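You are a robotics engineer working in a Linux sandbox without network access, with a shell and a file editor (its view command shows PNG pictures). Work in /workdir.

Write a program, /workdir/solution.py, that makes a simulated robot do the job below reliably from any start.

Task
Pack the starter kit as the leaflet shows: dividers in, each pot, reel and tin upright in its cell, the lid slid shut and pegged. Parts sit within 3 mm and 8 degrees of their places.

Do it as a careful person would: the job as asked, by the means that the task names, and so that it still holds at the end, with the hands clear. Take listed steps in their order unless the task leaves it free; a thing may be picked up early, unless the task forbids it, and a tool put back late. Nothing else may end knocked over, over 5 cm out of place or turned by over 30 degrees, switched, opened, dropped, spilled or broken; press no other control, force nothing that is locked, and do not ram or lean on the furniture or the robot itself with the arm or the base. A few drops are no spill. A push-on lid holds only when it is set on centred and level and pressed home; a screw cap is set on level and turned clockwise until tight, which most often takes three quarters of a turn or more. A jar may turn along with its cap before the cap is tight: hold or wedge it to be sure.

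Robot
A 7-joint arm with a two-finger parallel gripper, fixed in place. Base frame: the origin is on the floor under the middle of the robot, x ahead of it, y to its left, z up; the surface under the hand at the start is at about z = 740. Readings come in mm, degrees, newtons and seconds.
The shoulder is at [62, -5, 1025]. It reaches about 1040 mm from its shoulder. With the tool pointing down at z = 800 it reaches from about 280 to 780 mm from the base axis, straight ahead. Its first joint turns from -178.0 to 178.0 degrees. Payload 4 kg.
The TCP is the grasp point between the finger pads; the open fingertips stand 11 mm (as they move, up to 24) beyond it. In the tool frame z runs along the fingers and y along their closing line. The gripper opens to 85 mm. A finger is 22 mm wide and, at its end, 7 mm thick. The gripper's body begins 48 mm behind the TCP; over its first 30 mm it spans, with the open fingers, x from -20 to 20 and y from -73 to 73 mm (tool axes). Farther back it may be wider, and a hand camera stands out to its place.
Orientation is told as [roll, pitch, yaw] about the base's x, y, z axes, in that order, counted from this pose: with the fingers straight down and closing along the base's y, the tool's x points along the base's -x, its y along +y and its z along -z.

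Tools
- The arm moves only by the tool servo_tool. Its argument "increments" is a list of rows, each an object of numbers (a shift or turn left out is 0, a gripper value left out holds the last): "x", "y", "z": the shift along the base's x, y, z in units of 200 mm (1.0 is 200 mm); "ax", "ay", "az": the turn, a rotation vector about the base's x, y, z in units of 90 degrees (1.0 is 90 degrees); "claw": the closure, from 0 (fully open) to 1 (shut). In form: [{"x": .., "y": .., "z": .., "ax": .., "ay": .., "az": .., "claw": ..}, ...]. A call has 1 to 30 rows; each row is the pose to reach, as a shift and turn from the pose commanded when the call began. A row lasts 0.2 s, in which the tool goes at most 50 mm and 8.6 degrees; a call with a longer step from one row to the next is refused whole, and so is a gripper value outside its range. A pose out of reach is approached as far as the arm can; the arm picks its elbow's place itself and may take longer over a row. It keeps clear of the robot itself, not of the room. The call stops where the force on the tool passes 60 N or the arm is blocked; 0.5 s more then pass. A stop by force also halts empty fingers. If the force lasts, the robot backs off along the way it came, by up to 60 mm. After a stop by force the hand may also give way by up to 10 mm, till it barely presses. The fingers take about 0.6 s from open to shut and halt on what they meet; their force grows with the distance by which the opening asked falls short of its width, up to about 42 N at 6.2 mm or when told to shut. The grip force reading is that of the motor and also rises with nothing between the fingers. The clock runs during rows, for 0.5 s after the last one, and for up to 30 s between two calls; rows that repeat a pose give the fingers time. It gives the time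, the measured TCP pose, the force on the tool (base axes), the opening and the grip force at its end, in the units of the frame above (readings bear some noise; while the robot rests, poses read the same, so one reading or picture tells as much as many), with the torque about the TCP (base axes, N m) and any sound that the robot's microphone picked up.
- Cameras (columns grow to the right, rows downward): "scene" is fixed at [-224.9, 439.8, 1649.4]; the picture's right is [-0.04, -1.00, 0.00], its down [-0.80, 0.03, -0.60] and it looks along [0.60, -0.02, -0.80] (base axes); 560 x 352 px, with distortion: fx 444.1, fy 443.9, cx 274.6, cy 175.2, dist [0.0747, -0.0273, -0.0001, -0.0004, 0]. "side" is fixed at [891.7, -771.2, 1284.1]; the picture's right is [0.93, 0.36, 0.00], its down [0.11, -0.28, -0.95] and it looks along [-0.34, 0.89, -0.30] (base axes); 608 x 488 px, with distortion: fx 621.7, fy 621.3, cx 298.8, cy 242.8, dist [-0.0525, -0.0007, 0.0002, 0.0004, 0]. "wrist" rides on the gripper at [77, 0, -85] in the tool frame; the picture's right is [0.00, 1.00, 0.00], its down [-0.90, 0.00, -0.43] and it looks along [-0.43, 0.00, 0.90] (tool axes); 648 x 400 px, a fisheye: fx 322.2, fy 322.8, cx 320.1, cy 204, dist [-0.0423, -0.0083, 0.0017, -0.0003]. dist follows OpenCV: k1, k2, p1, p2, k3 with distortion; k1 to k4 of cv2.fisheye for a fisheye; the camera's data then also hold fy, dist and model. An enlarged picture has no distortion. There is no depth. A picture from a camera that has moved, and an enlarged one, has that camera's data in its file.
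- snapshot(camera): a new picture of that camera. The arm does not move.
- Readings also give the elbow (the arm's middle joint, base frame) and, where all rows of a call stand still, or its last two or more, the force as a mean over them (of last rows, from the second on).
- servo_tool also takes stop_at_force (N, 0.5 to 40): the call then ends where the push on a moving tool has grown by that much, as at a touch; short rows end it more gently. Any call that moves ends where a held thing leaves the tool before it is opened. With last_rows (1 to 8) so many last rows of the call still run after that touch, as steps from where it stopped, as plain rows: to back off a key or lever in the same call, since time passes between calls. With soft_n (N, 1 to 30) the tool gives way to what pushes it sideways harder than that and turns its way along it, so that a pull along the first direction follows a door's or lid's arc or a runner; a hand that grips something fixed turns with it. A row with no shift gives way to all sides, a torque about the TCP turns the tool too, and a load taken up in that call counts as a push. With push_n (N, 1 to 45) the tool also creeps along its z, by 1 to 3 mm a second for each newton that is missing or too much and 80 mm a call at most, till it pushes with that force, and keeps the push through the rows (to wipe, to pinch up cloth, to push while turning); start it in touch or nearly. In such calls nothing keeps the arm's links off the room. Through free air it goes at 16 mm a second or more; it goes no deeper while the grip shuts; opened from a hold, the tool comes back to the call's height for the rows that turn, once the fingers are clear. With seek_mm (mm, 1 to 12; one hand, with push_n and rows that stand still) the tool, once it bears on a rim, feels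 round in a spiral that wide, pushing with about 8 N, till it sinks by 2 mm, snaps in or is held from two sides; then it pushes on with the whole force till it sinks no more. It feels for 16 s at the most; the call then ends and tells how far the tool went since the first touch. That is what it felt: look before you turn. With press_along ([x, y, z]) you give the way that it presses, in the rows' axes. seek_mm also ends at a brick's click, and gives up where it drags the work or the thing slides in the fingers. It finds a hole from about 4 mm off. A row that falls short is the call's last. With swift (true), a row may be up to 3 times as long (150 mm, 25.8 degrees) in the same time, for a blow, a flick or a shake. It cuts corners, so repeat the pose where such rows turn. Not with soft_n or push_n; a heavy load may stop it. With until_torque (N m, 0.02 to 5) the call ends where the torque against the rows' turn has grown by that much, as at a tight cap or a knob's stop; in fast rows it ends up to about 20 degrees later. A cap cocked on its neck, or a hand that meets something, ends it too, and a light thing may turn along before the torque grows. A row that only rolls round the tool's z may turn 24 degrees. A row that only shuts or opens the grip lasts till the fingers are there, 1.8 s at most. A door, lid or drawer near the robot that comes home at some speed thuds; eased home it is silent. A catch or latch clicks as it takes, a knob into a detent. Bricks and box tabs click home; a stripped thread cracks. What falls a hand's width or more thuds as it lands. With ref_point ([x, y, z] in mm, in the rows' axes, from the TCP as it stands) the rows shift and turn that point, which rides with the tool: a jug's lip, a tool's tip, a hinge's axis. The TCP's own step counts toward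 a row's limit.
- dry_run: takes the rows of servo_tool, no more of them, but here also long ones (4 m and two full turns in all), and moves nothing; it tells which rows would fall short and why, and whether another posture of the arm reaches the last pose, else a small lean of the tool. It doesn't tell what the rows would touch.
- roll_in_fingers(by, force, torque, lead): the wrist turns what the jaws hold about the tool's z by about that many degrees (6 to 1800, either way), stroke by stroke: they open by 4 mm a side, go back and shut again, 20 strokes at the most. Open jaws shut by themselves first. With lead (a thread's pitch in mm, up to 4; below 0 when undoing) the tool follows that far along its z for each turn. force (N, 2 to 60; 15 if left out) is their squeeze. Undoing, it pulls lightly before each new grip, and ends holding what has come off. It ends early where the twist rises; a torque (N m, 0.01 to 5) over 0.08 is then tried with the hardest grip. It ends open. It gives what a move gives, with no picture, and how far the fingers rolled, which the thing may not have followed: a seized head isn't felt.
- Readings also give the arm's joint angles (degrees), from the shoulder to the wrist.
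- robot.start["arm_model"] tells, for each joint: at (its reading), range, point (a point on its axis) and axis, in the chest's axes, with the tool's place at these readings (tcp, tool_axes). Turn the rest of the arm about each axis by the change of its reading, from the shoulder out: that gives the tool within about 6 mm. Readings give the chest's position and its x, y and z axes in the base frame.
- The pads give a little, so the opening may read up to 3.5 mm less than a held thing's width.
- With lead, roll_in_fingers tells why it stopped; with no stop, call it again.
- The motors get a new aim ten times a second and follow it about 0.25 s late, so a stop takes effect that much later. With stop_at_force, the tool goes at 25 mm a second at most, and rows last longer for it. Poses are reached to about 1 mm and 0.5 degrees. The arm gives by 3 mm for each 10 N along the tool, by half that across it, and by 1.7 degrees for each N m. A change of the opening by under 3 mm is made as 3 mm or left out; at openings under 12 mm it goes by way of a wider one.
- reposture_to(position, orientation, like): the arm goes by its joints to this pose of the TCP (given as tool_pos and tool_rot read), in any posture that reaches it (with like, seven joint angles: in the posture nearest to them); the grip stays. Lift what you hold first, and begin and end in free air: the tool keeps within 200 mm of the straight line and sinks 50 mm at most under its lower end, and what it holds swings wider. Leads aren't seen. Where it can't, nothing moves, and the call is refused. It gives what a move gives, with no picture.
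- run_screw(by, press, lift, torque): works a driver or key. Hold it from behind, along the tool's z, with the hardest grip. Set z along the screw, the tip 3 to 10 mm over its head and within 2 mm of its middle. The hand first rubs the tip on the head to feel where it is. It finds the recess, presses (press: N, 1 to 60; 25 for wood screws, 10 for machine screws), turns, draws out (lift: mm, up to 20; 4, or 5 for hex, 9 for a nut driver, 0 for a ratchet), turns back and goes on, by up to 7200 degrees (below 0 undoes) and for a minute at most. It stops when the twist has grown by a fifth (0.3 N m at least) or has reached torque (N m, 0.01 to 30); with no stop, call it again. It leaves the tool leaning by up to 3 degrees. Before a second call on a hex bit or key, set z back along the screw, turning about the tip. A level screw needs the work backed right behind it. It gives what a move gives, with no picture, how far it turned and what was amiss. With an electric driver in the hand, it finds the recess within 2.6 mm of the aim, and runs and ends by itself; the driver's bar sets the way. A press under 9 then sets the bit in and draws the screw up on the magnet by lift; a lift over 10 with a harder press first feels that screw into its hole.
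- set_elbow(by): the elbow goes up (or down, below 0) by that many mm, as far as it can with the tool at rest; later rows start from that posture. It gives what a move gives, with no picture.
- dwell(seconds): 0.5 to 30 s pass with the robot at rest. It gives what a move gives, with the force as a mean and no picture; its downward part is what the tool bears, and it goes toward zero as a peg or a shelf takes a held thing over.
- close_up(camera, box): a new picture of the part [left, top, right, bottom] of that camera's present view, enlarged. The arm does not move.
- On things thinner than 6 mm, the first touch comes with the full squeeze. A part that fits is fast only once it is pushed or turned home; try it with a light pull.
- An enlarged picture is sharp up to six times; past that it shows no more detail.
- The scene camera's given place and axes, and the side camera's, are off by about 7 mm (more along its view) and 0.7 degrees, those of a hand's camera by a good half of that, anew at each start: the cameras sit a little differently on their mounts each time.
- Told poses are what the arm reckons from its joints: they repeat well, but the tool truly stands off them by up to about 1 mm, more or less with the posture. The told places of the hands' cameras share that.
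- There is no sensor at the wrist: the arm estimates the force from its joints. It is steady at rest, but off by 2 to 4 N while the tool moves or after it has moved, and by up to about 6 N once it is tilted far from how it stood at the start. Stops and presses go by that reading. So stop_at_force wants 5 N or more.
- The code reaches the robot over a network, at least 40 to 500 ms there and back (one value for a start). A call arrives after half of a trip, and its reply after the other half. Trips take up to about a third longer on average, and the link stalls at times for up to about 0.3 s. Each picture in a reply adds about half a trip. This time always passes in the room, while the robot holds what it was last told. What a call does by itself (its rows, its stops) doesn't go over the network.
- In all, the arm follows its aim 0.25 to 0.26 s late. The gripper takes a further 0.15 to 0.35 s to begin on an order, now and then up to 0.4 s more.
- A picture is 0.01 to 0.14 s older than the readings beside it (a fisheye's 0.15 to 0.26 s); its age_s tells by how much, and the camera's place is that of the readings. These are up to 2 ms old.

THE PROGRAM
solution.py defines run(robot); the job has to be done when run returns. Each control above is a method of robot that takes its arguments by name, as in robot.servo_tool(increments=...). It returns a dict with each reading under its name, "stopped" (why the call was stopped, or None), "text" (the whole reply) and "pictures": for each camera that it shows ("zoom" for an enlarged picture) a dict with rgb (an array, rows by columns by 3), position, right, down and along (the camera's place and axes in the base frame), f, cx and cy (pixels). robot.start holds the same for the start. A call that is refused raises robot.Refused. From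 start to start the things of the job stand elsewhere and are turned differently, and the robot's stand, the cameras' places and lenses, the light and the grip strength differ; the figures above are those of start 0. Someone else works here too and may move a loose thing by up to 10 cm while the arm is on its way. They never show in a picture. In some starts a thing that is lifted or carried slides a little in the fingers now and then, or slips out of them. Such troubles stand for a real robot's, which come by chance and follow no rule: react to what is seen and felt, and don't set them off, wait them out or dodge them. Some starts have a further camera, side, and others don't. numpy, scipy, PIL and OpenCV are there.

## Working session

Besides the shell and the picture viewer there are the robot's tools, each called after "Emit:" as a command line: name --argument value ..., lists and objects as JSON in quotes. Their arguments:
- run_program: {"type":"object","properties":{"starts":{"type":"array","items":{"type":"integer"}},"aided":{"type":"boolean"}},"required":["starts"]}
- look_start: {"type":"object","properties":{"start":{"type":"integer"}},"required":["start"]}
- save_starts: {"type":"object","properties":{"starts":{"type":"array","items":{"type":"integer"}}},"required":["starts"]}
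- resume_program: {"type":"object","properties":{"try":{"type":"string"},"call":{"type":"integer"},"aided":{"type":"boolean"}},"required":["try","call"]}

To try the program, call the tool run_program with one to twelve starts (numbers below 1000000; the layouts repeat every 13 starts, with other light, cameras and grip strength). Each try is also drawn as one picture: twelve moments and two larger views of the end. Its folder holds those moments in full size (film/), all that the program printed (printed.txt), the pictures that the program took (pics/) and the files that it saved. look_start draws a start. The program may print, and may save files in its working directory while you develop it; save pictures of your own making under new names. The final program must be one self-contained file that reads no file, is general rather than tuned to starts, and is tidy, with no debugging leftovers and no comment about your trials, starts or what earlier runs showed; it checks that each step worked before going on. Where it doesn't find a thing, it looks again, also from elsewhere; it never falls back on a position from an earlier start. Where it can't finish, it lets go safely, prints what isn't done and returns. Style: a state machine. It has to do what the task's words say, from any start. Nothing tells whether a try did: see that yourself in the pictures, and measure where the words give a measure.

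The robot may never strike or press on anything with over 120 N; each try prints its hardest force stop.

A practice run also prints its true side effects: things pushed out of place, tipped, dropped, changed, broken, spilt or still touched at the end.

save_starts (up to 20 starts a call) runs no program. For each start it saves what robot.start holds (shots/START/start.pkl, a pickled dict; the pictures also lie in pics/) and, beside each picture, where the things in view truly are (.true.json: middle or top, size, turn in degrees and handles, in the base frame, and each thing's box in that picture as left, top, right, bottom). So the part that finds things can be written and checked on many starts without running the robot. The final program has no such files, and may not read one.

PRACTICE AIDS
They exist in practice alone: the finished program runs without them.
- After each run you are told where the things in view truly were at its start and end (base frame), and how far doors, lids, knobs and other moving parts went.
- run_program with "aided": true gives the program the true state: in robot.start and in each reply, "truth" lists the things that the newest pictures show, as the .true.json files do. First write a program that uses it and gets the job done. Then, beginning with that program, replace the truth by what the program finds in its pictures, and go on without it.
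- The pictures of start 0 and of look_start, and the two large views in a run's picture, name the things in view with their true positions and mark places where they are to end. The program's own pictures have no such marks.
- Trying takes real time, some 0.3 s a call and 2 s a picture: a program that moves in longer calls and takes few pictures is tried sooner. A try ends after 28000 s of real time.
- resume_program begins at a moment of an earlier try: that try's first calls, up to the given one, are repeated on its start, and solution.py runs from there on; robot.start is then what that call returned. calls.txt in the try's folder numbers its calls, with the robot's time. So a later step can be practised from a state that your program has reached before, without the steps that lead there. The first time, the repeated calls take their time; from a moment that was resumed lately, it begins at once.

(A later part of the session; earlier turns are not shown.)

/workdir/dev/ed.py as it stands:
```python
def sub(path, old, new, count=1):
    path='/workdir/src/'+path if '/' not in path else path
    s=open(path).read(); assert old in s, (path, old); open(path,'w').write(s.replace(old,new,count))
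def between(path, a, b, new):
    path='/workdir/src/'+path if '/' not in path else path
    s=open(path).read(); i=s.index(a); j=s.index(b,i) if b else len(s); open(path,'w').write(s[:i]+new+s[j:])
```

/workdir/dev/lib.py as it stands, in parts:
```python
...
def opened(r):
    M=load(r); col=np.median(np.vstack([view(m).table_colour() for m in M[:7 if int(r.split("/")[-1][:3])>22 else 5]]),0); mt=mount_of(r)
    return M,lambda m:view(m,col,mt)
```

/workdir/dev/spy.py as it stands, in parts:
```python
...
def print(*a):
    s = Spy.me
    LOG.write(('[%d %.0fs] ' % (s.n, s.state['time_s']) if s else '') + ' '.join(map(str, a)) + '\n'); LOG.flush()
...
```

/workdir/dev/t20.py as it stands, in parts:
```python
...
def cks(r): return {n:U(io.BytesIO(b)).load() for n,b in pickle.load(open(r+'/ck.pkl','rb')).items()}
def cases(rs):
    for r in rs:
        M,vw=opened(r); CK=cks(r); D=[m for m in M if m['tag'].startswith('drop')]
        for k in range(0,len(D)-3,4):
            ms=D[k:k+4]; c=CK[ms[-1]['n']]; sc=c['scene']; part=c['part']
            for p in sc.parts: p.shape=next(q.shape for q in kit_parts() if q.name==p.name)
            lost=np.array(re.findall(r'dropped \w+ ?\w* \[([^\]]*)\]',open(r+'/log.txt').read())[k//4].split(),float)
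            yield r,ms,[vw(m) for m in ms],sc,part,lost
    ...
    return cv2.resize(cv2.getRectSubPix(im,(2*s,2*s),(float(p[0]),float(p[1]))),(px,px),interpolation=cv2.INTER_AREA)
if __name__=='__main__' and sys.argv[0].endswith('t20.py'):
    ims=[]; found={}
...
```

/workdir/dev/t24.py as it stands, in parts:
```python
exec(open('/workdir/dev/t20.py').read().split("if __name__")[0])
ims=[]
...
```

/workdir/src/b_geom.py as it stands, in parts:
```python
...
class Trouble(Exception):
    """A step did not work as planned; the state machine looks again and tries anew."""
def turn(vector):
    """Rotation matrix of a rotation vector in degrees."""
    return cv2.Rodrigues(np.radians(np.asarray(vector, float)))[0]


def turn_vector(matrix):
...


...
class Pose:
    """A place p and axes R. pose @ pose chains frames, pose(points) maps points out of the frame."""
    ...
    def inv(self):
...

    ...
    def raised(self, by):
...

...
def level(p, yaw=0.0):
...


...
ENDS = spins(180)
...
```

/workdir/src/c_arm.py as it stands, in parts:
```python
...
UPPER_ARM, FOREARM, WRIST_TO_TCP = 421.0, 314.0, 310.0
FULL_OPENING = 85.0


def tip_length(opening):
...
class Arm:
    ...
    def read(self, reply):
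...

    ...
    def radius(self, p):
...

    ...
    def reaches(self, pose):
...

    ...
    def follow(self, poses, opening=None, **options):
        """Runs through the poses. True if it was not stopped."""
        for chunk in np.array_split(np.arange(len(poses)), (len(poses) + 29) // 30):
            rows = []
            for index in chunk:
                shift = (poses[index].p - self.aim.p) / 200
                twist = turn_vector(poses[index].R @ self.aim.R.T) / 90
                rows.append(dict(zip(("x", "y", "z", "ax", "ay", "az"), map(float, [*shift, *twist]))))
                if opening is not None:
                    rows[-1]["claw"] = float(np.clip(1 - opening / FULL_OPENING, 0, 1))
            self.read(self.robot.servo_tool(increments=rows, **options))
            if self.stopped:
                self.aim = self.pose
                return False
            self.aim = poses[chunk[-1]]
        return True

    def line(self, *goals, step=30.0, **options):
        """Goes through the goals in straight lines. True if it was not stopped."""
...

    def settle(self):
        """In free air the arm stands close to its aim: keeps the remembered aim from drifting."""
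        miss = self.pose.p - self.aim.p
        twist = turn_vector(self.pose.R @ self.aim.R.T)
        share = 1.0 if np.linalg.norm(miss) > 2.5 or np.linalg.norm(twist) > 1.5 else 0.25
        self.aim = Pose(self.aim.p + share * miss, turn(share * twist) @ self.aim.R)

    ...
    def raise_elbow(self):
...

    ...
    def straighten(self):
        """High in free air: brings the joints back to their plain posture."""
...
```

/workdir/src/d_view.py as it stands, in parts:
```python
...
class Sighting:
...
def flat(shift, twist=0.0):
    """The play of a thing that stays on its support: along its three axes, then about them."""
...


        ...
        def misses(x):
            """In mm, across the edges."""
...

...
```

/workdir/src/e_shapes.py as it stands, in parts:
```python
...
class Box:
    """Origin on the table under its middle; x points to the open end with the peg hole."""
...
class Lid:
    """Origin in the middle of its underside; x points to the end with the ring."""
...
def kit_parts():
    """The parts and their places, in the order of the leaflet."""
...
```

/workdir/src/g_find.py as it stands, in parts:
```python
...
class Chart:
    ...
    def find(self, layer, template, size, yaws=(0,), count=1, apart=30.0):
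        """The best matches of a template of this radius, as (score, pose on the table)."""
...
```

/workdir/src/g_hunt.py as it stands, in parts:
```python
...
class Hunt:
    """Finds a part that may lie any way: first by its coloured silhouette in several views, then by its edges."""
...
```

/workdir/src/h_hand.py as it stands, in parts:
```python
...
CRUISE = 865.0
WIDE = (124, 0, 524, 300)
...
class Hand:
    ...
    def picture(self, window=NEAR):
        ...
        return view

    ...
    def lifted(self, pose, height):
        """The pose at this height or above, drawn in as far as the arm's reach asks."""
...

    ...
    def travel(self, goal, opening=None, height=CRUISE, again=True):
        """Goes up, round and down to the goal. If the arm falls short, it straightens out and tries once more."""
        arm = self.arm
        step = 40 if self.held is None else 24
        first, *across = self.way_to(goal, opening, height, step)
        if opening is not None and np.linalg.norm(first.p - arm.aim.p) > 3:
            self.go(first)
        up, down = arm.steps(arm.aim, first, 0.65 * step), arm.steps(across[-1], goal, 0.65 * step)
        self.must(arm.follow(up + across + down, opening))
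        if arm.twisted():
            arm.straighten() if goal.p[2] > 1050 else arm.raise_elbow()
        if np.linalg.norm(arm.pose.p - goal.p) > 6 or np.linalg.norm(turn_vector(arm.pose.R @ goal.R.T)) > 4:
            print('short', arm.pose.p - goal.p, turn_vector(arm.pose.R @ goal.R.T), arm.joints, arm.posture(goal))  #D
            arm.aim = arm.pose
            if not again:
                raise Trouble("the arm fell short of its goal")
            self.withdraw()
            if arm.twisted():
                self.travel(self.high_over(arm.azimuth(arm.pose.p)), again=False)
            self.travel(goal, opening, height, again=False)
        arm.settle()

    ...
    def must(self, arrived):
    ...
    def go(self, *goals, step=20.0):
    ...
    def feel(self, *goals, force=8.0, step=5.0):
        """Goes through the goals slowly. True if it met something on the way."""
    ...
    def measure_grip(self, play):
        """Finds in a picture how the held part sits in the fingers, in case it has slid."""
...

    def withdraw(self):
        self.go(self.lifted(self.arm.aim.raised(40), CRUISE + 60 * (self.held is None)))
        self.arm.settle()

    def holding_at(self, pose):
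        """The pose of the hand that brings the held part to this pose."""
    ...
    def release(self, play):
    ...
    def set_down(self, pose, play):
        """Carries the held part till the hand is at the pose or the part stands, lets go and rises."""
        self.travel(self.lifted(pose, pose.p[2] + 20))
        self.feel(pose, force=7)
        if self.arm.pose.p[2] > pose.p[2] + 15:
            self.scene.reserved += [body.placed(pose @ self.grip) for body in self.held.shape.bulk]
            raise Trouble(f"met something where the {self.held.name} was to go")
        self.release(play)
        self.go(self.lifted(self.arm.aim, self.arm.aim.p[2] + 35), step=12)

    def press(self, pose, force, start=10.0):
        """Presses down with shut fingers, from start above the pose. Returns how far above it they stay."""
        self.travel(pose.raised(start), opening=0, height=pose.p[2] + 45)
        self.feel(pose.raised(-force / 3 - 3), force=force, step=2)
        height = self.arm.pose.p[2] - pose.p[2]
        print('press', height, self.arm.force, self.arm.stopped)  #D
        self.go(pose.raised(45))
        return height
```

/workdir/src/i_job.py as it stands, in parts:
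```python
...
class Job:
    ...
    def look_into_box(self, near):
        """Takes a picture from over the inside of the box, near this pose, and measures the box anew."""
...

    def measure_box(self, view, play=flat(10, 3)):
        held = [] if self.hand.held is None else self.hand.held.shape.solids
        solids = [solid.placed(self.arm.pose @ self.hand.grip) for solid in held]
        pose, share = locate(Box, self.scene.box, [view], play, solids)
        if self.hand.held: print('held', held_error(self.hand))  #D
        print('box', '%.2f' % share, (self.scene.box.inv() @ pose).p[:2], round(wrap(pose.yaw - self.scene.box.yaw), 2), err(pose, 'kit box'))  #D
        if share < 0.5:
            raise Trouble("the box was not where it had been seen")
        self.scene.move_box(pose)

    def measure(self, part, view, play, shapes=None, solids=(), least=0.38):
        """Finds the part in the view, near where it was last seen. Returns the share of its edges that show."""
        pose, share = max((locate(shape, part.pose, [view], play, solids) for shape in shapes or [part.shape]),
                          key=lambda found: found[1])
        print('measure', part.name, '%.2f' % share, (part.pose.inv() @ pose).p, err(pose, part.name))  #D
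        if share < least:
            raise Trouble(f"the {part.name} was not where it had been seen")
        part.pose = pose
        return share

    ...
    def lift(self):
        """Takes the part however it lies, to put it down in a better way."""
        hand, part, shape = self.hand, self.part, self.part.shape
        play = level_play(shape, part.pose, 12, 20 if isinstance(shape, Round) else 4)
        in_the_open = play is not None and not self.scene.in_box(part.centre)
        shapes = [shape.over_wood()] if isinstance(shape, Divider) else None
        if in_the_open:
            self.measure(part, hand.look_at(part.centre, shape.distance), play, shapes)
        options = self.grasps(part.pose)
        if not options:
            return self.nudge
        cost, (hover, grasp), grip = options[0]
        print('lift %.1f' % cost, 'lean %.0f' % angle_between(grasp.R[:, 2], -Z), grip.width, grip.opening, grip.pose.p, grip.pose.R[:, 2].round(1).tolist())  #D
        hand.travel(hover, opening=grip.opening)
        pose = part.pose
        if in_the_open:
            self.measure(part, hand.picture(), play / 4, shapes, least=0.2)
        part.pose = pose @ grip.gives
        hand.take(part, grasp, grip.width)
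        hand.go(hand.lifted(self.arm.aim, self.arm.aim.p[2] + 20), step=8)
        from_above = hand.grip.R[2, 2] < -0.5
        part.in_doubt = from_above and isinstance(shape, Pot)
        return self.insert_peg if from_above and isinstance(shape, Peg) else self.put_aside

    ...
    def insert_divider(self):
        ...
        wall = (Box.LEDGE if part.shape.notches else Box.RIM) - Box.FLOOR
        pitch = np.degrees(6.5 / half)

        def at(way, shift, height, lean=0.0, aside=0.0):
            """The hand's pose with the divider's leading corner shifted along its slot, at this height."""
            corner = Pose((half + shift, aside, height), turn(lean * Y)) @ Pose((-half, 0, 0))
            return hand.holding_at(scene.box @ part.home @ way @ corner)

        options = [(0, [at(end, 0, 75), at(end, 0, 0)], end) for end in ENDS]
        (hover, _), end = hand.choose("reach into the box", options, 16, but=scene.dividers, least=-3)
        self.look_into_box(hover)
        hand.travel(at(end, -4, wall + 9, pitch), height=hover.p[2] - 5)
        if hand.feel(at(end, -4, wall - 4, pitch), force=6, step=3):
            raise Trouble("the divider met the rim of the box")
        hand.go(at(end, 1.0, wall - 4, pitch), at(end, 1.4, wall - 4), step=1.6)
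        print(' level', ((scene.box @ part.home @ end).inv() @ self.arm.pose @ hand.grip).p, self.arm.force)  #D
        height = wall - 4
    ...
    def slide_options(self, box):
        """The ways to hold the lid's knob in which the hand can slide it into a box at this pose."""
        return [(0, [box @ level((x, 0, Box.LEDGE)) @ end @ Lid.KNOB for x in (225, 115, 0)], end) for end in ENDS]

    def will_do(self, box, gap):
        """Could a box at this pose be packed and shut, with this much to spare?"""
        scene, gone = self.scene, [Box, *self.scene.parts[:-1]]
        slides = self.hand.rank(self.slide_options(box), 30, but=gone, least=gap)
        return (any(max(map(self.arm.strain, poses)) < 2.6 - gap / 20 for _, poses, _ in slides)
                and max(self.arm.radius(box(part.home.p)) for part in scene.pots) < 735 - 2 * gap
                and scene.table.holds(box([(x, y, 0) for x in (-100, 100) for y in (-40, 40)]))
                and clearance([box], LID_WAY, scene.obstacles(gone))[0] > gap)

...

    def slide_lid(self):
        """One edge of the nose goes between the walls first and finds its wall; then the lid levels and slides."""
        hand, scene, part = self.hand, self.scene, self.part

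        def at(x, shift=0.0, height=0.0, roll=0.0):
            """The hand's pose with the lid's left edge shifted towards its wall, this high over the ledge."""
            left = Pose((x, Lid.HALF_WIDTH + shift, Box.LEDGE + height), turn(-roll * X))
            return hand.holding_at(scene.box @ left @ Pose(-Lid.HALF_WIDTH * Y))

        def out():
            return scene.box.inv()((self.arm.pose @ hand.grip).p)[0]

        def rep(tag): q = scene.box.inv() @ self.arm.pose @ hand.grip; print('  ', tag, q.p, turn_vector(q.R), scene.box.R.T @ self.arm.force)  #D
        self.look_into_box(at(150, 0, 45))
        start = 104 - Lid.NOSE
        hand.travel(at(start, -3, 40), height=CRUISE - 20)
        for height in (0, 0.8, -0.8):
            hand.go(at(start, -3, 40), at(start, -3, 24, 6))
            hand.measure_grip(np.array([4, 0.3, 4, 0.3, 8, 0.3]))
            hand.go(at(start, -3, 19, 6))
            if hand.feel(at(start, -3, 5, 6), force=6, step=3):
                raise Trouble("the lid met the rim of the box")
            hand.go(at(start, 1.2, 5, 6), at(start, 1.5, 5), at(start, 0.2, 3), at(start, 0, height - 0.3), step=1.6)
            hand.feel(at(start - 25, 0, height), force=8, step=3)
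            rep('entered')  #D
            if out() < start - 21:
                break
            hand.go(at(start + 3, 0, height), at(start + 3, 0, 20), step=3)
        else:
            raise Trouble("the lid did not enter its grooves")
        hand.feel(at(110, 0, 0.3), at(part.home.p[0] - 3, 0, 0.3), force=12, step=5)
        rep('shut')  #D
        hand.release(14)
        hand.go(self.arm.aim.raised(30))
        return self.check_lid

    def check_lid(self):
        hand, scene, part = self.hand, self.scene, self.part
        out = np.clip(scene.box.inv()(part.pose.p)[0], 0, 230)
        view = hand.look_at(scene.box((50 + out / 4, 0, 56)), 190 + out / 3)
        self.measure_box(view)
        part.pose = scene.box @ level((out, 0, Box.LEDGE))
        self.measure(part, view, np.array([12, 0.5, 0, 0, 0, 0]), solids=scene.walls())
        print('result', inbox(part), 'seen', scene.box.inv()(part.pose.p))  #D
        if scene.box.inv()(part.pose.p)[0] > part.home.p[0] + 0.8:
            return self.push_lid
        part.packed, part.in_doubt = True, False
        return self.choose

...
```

```bash
cd /workdir && grep -v "chest\|^elbow\|^width\|^grip_f\|^time_s" runs/026_start78/log.txt | cut -c1-330 | sed -n 5,32p
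```

```text
tool_pos: [649.4, 394.5, 862.2]
tool_rot: [-0.1, 0.3, -29.4]
force: [1.2, 1.2, -1.1]
moment: [-0.09, 0.25, 0.15]
joint angles: [31.3, 71.1, -16.8, 18.3, 15.6, 91.5, 114.1]
joints allow a turn about the tool's z of: [290.0, -60.0]
[5 615s] TEXT [{'x': -0.0, 'y': 0.0, 'z': 0.0, 'ax': -0.0, 'ay': -0.0, 'az': 0.0}, {'x': 0.008, 'y': 0.016, 'z': -0.051, 'ax': -0.058, 'ay': 0.032, 'az': 0.0}] time_s: 614.7
tool_pos: [648.3, 395.6, 856.7]
tool_rot: [-2.7, -0.1, -29.1]
force: [0.6, 0.6, -1.6]
moment: [0.06, 0.22, -0.01]
joint angles: [34.4, 78.0, 1.9, 2.2, -0.6, 102.2, 116.8]
out of reach, approached as far as the arm can: row 2 (row 2: joint 4 at its end (1 is at the shoulder); short by 6.0 mm and 3.0 degrees)
joints allow a turn about the tool's z of: [290.0, -50.0]
[6 615s]  in hand 0.90 [-0.24, -0.23, 0.64] [-0.06, 0.03, 0.01]
[7 616s] TEXT [{'x': 0.001, 'y': 0.0, 'z': -0.028, 'ax': 0.0, 'ay': -0.001, 'az': -0.0}] time_s: 616.3
tool_pos: [649.0, 396.0, 852.1]
tool_rot: [-2.6, -0.1, -29.1]
force: [2.2, 1.5, 1.3]
moment: [-0.17, 0.34, -0.08]
joint angles: [34.5, 77.2, 5.1, 4.7, -3.8, 100.3, 117.0]
joints allow a turn about the tool's z of: [290.0, -50.0]
[10 624s]    entered [200.9  -2.8  56.7] [ 3.4 -0.5 -0.3] [ 4.4  1.8 -1. ]
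[12 634s]    shut [-1.3 -2.1 57.1] [ 3.4 -0.6 -0.1] [ 3.1 -0.3 -2.3]
```

```bash
cd /workdir && cat > /tmp/e4.py <<'E'
exec(open('/workdir/dev/ed.py').read())
J='i_job.py'
between('c_arm.py','            self.read(self.robot.servo_tool(','            if self.stopped:','''            reply = self.robot.servo_tool(increments=rows, **options)
            self.read(reply)
            if OUT_OF_REACH in reply["text"] and self.misses(poses[chunk[-1]], 2, 1):
                self.stopped = self.stopped or OUT_OF_REACH
                print('reach', [line for line in reply["text"].split("\\n") if OUT_OF_REACH in line][0][-130:])  #D
''')
sub('c_arm.py','FULL_OPENING = 85.0\n','FULL_OPENING = 85.0\nOUT_OF_REACH = "out of reach"\n')
sub('c_arm.py','    def settle(self):','''    def misses(self, goal, shift, twist):
        return (np.linalg.norm(self.pose.p - goal.p) > shift
                or np.linalg.norm(turn_vector(self.pose.R @ goal.R.T)) > twist)

    def settle(self):''')
sub('c_arm.py','share = 1.0 if np.linalg.norm(miss) > 2.5 or np.linalg.norm(twist) > 1.5 else 0.25','share = 1.0 if self.misses(self.aim, 2.5, 1.5) else 0.25')
sub('h_hand.py','self.must(arm.follow(up + across + down, opening))','self.must(arm.follow(up + across + down, opening) or arm.stopped == OUT_OF_REACH)')
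sub('h_hand.py','''            arm.straighten() if goal.p[2] > 1050 else arm.raise_elbow()
        if np.linalg.norm(arm.pose.p - goal.p) > 6 or np.linalg.norm(turn_vector(arm.pose.R @ goal.R.T)) > 4:''','''            if arm.pose.p[2] > 1050:
                arm.straighten()
            else:
                arm.raise_elbow()
        if arm.misses(goal, 5, 3):''')
sub('h_hand.py','''        self.go(self.lifted(self.arm.aim.raised(40), CRUISE + 60 * (self.held is None)))
        self.arm.settle()''','''        self.rise(max(40, CRUISE + 60 * (self.held is None) - self.arm.aim.p[2]), step=20)
        self.arm.settle()''')
sub('h_hand.py','    def withdraw(self):','''    def rise(self, by, step=10.0):
        """Goes up, as far as the arm reaches."""
        goal = self.lifted(self.arm.aim, self.arm.aim.p[2] + by)
        self.must(self.arm.line(goal, step=step) or self.arm.stopped == OUT_OF_REACH)

    def withdraw(self):''')
sub('h_hand.py','self.go(self.lifted(self.arm.aim, self.arm.aim.p[2] + 35), step=12)','self.rise(35)')
sub('h_hand.py','self.go(pose.raised(45))','self.rise(45 - height, step=20)')
import re
s=open('/workdir/src/'+J).read()
s=s.replace('hand.go(hand.lifted(self.arm.aim, self.arm.aim.p[2] + 20), step=8)','hand.rise(20)')
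s=re.sub(r'hand\.go\((?:self\.)?arm\.aim\.raised\((\d+)\)(, step=\d+)?\)',r'hand.rise(\1)',s)
open('/workdir/src/'+J,'w').write(s)
sub(J,'[at(end, 0, 75), at(end, 0, 0)]','[at(end, 0, 75), at(end, -4, wall + 9, pitch), at(end, 0, 0)]')
between(J,'        return [(0, [box @ level((x, 0, Box.LEDGE))','    def will_do','''        way = [box @ level((x, 0, Box.LEDGE + height)) for x, height in ((225, 30), (225, 0), (115, 0), (0, 0))]
        return [(0, [pose @ end @ Lid.KNOB for pose in way], end) for end in ENDS]

''')
between(J,'    def slide_lid(self):','    def check_lid','''    def slide_lid(self):
        """One edge of the nose goes between the walls first and finds its wall; then the lid levels and slides."""
        hand, scene, part = self.hand, self.scene, self.part
        start = 104 - Lid.NOSE

        def at(x, shift=0.0, height=0.0, roll=0.0):
            """The hand's pose with the lid's leading edge shifted towards its wall, this high over the ledge."""
            leading = Pose((x, side * (Lid.HALF_WIDTH + shift), Box.LEDGE + height), turn(-side * roll * X))
            return hand.holding_at(scene.box @ leading @ Pose(-side * Lid.HALF_WIDTH * Y))

        def rep(tag): q = scene.box.inv() @ self.arm.pose @ hand.grip; print('  ', tag, q.p, turn_vector(q.R), scene.box.R.T @ self.arm.force)  #D
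        side = min((1, -1), key=lambda side: abs(self.arm.radius(scene.box((start, 32 * side, 0))) - 520))
        self.look_into_box(at(150, 0, 45))
        hand.travel(at(start, -3, 30), height=CRUISE - 20)
        for height in (0, 0.8, -0.8):
            hand.go(at(start, -3, 30), at(start, -3, 24, 6))
            hand.measure_grip(np.array([4, 0.3, 4, 0.3, 8, 0.3]))
            hand.go(at(start, -3, 19, 6))
            if hand.feel(at(start, -3, 5, 6), force=6, step=3):
                raise Trouble("the lid met the rim of the box")
            hand.go(at(start, 1.2, 5, 6), at(start, 1.5, 5), at(start, 0.2, 3), at(start, 0, height - 0.3), step=1.6)
            hand.feel(at(start - 25, 0, height), force=8, step=3)
            rep('entered')  #D
            if not self.arm.misses(at(start - 25), 3.5, 1.5):
                break
            hand.go(at(start + 3, 0, height), at(start + 3, 0, 20), step=3)
        else:
            raise Trouble("the lid did not enter its grooves")
        hand.feel(at(135, 0, 0.3), force=12, step=5)
        try:
            self.measure_box(hand.picture(WIDE), flat(12, 2), least=0.3)
        except Trouble:
            hand.go(at(start + 6, 0, 0.3), step=5)
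            raise
        hand.feel(at(part.home.p[0] - 3, 0, 0.3), force=12, step=5)
        rep('shut')  #D
        hand.release(14)
        hand.rise(30)
        return self.check_lid

''')
sub(J,'def measure_box(self, view, play=flat(10, 3)):','def measure_box(self, view, play=flat(10, 3), least=0.5):')
sub(J,'''        if share < 0.5:
            raise Trouble("the box was not where it had been seen")''','''        if share < least:
            raise Trouble("the box was not where it had been seen")''')
E
python /tmp/e4.py; cat > dev/t25.py <<'E'
exec(open('/workdir/dev/t20.py').read().split("if __name__")[0])
def ecases(rs):
    for r in rs:
        M,vw=opened(r); CK=cks(r)
        for n,c in CK.items():
            if c.get('place') is not None:
                ms=[m for m in M if m['n']<=n][-4:]; sc=c['scene']
                for p in sc.parts: p.shape=next(q.shape for q in kit_parts() if q.name==p.name)
                yield r,ms,[vw(m) for m in ms],sc,c['part'],c['place']
def allcases(rs):
    for r in rs: yield from (cases([r]) if int(r.split('/')[-1][:3])<22 else ecases([r]))
if sys.argv[0].endswith('t25.py'):
    out=[]; found={}
    for r,ms,V,sc,part,lost in allcases(sys.argv[1:]):
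        for p in sc.parts:
            if (r,sc.parts.index(p)) in found and int(r.split('/')[-1][:3])<22: p.pose=found[r,sc.parts.index(p)]
        h=Hunt(sc,part,V); merit,Q=h.find(lost); found[r,sc.parts.index(part)]=Q
        out.append((r,ms,sc,part,merit,Q))
    pickle.dump(out,open('/tmp/found.pkl','wb'))
E
time python dev/t25.py runs/020_* runs/021_* runs/024_start77 runs/024_start90
```

```text
real	4m49.725s
user	7m21.001s
sys	0m1.577s
```

```bash
cd /workdir && wc -l src/* && cat build.sh && cat src/g_hunt*
```

```text
    13 src/a_head.py
    93 src/b_geom.py
   175 src/c_arm.py
   327 src/d_view.py
   249 src/e_shapes.py
    96 src/f_scene.py
   266 src/g_find.py
   206 src/g_hunt.py
   202 src/h_hand.py
   740 src/i_job.py
  2367 total
#!/bin/bash
# usage: build.sh [driver]  (no driver: the final program)
cd /workdir
if [ -z "$1" ]; then cat src/*.py | grep -v '  #D$' > solution.py; else cat src/*.py dev/spy.py dev/helpers.py dev/$1.py > solution.py; fi
python -m py_compile solution.py && wc -l solution.py


# ---------------------------------------------------------------- finding a part that has fallen

QUARTER_TURNS = Rotation.create_group("O")


def turned_about(shape, pose, rotation):
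    """The pose, turned about the part's centre by a rotation in the base frame."""
    return Pose(pose(shape.centre), rotation @ pose.R) @ Pose(-shape.centre)


def turned_over(shape, pose):
    return turned_about(shape, pose, turn(180 * pose.R[:, 0]))


def lowest(shape, pose):
    """The height of the part's lowest point."""
    return min(body.placed(pose).lowest() for body in shape.bulk)


def level_play(shape, pose, shift, twist):
    """The play of a part that stays on its level support; None if it is aslant."""
    upward = np.abs(pose.R[2]) > 0.998
    if upward.any():
        return np.r_[shift * ~upward, twist * upward * (not upward[2] or not isinstance(shape, Round))]


def roughness(views, skin, solids):
    """How much more speckled than the whole picture the views are on these patches of a surface."""
    values = [1.0]
    for view in views:
        points = skin[:, :3]
        points = points[((unit(view.camera.p - points) * unit(skin[:, 3:])).sum(1) > 0.5) & view.sees(points, solids)]
        grey = np.log(view.image.mean(2) + 20)
        detail = cv2.blur(np.abs(cv2.GaussianBlur(grey, (0, 0), 0.8) - cv2.GaussianBlur(grey, (0, 0), 2)), (3, 3))
        values += list(detail[tuple(view.project(points).round().astype(int).T[::-1])] / np.median(detail))
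    return float(np.mean(values))


class Hunt:
    """Finds a part that may lie any way: first by its coloured silhouette in several views, then by its edges."""

    def __init__(self, scene, part, views):
        self.scene, self.views, self.home = scene, views, part.home
        self.shape = shape = part.shape
        self.skin = np.vstack([body.skin() for body in shape.solids or shape.bulk]) - [*shape.centre, 0, 0, 0]
        spread = (self.skin[:, :3] ** 2).max(0)
        self.turns = np.degrees(1 / np.sqrt(spread.sum() - spread))  # about each axis: what moves its ends by 1 mm
        others = [other for other in scene.parts if other is not part and other.pose is not None]
        known = [body.placed(other.pose) for other in others for body in other.shape.solids or other.shape.bulk]
        self.solids = scene.walls() + known
        if scene.leaflet is not None:
            known += [body.placed(scene.leaflet) for body in LEAFLET]
        self.gains = []
        for view in views:
            on_table = 1 - view.cover([Box.OUTSIDE.placed(scene.box), *scene.things([part])], 5)
            likely = 0.8 * view.mask("dark") if shape.colour == "brown" else 0.45 * view.mask("other")
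            gain = np.maximum(view.mask(shape.colour.replace("white", "grey")), likely * on_table) - 0.4
            gain = np.maximum(gain, 0.3 * view.cover(scene.walls()) - 0.4)
            gain = np.where(view.cover(known, 2), gain.clip(-0.1, 0), gain)
            gain *= (1 - view.cover(view.fingers, 3)) * scene.table.shows_in(view)
            self.gains.append(cv2.GaussianBlur(np.pad(gain[2:-2, 2:-2], 2), (0, 0), 1.5))

    def lookups(self, points):
        for view, gain in zip(self.views, self.gains):
            index = np.rint(view.project(points)).clip(0, len(gain) - 1).astype(int)
            yield view, gain[index[..., 1], index[..., 0]]

    def seeds(self, middle, span, step):
        """The points round the middle that have the part's colour in the views that see them."""
        steps = np.arange(-span / 2, span / 2, step)
        points = np.stack(np.meshgrid(middle[0] + steps, middle[1] + steps, TABLE + np.arange(2, 105, step)), -1)
        points = points.reshape(-1, 3)
        points = points[self.scene.table.inside[self.scene.table.cells(points)]]
        gains = np.array([gain for _, gain in self.lookups(points)])
        return points[((gains > 0.1).sum(0) >= 2) & (gains.sum(0) > 0.2 * (gains != 0).sum(0))]

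    def scores(self, centres, axes):
        """For each guess: the coloured area within its silhouettes less the rest, and their whole area."""
        points = self.skin[:, :3] @ axes.swapaxes(1, 2) + centres[:, None]
        score = area = 0
        for view, gain in self.lookups(points):
            towards = (unit(view.camera.p - centres)[:, None] @ axes)[:, 0]
            shown = np.maximum(towards @ self.skin[:, 3:].T, 0) / len(self.views)
            score, area = score + (shown * gain).sum(1), area + shown.sum(1)
        return score - 20 * np.maximum(TABLE - 1 - points[..., 2].min(1), 0), area

    def guesses(self, middle, span, step):
        """Likely poses round the middle. What one round has explained doesn't count in the next."""
        gains, poses = self.gains, []
        for _ in range(3):
            found = self.climb(self.seeds(middle, span, step))
            bodies = [body.placed(pose) for pose in found[:1] for body in self.shape.solids or self.shape.bulk]
            self.gains = [np.where(view.cover(bodies, 2), gain.clip(max=-0.1), gain)
                          for view, gain in zip(self.views, self.gains)]
            poses += found
        self.gains = gains
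        return poses

    def climb(self, seeds, count=4000):
        """Tries many poses at the seeds and improves the best of them. Returns those that differ."""
        if not len(seeds):
            return []
        random = np.random.default_rng(0)
        centres = seeds[random.integers(len(seeds), size=count)]
        axes = (Rotation.from_rotvec(np.outer(random.uniform(0, 2 * np.pi, count), Z))
                * Rotation.from_rotvec(random.normal(size=(count, 3)) * 0.4 * random.random((count, 1)))
                * QUARTER_TURNS[random.integers(len(QUARTER_TURNS), size=count)]).as_matrix()
        scores, _ = self.scores(centres, axes)
        for kept, size in zip(np.geomspace(150, 24, 28).astype(int), np.geomspace(12, 0.6, 28)):
            best = np.argsort(-scores)[:kept]
            steps = random.normal(size=(kept, 12, 6)) * size * (random.random((kept, 12, 6)) < 0.5)
            steps[:, 0] = 0
            centres = (centres[best, None] + steps[..., :3] @ axes[best].swapaxes(1, 2)).reshape(-1, 3)
            twists = Rotation.from_rotvec(steps[..., 3:].reshape(-1, 3) * self.turns, degrees=True)
            axes = np.repeat(axes[best], 12, 0) @ twists.as_matrix()
            scores, _ = self.scores(centres, axes)
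            best = scores.reshape(kept, 12).argmax(1) + 12 * np.arange(kept)
            centres, axes, scores = centres[best], axes[best], scores[best]
        poses = []
        for index in np.argsort(-scores):
            pose = Pose(centres[index], axes[index]) @ Pose(-self.shape.centre)
            if all(self.apart(pose, other) > 3 for other in poses):
                poses.append(pose)
        return poses[:3]

    def apart(self, a, b):
        """How far the part's surface at one pose lies from the part at the other, at most."""
        points = b.inv()(a(self.skin[:, :3] + self.shape.centre))
        return np.abs(np.min([body.distance(points) for body in self.shape.solids or self.shape.bulk], 0)).max()

    def squared(self, pose):
        """Poses like this one in which the part stands or lies level."""
        shape = self.shape
        if isinstance(shape, Divider):
            downs = [Y * np.copysign(1, -pose.R[2, 1]), Z * np.copysign(1, -pose.R[2, 2])]
            return [turned_about(shape, pose, swing(pose.R @ down, -Z)) for down in downs]
        if isinstance(shape, Lid):
            return [turned_about(shape, pose, swing(pose.R[:, 2], Z))]
        turns = [np.eye(3)] + [turn(yaw * Z) @ turn(90 * Y) for yaw in range(0, 180, 20)]
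        poses = [Pose(pose(shape.centre), axes) @ Pose(-shape.centre) for axes in turns]
        return poses + [turned_over(shape, pose) for pose in poses if isinstance(shape, Peg)]

    def in_box(self):
        """The ways in which the part may sit in the box."""
        if isinstance(self.shape, Lid):
            return [self.scene.box @ level((x, 0, Box.LEDGE)) for x in range(0, 220, 12)]
        if not isinstance(self.shape, Pot):
            return [self.scene.box @ self.home]
        cells = [self.scene.box @ pot.home for pot in self.scene.pots if not pot.packed]
        return [cell @ level(Pot.centre, yaw) @ Pose(R=turn(tip * Y)) @ Pose(-Pot.centre)
                for cell in cells for yaw, tip in ((0, 0), (0, 90), (90, 90))]

    def fitted(self, pose, play, bonus=0.0):
        """The pose fitted to the edges, after its merit: the share of its edges plus that of its colour."""
        shape = self.shape.over_wood() if isinstance(self.shape, Divider) else self.shape
        if np.count_nonzero(play) < 5:
            pose = search(shape, pose, self.views, play, self.solids)
        pose, share = fit(shape, pose, self.views, play, 1.5 if np.count_nonzero(play) < 5 else 3, self.solids)
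        score, area = self.scores(pose(shape.centre)[None], pose.R[None])
        return share + float(score[0] / area[0]) + bonus, pose

    def resting(self, pose):
        """Fits a level pose; near the table or the floor of the box it is taken to rest there."""
        gap = lowest(self.shape, pose) - self.scene.ground(pose(self.shape.centre))
        play = level_play(self.shape, pose, 6, 6 * self.turns.clip(0, 2))
        if -9 < gap < 9:
            return self.fitted(pose.raised(-gap), play, 0.12)
        return self.fitted(pose, np.r_[6, 6, 6, play[3:]], 0.06)

    def likeness(self, pose):
        """How well the marks that tell the part's sides apart agree with this pose."""
        shape = self.shape
        if isinstance(shape, Lid):
            return amount(self.views, "brass", pose(Lid.RING + 5.5 * RIM_POINTS))
        if isinstance(shape, Divider):
            heights = np.array([19, 22, 25]) if shape.notches else np.array([3, 6, 9])
            marks = np.array([(x + beside, side, z, 0, side, np.sign(z - 14) / 2) for x in shape.notches or [0]
                              for beside in np.arange(-3, 3.1, 0.5) for z in heights for side in (-2, 2)])
        elif shape.is_tin:
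            marks = np.array([[*radius * out + shape.height * Z, *Z] for out in RIM_POINTS for radius in (3, 6, 9, 12)])
        else:
            marks = np.array([[*radius * out + z * Z, *normal] for out in RIM_POINTS for radius, z, normal in
                              ((19, 33, out), (19, 35, out), (6, 40, Z), (12, 40, Z))])
        speckle = roughness(self.views, np.c_[pose(marks[:, :3]), marks[:, 3:] @ pose.R.T], self.solids)
        return speckle if isinstance(shape, Divider) or shape.is_tin else -speckle

    def oriented(self, pose):
        """Of the two poses with this outline, the one that the part is in."""
        shape = self.shape
        if isinstance(shape, Peg):
            return pose
        twin = pose @ (ENDS[1] if isinstance(shape, Lid) else Pose(shape.bulk[0].height * Z, turn(180 * X)))
        if isinstance(shape, Pot) and shape.is_reel:
            return max(pose, twin, key=lambda pose: pose.R[2, 2])
        print('likeness %.2f %.2f' % (self.likeness(pose), self.likeness(twin)))  #D
        return max(pose, twin, key=self.likeness)

    def find(self, middle, span=400.0, step=4.0):
        """The best fit round the middle, as (merit, pose)."""
        found = [self.fitted(guess, 4 * np.r_[1, 1, 1, self.turns]) for guess in self.guesses(middle, span, step)]
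        poses = [pose for _, best in sorted(found, key=lambda entry: -entry[0])[:2] for pose in self.squared(best)]
        found += [self.resting(pose) for pose in poses + self.in_box()]
        merit, pose = max(found, key=lambda entry: entry[0])
        return merit, self.oriented(pose)
```

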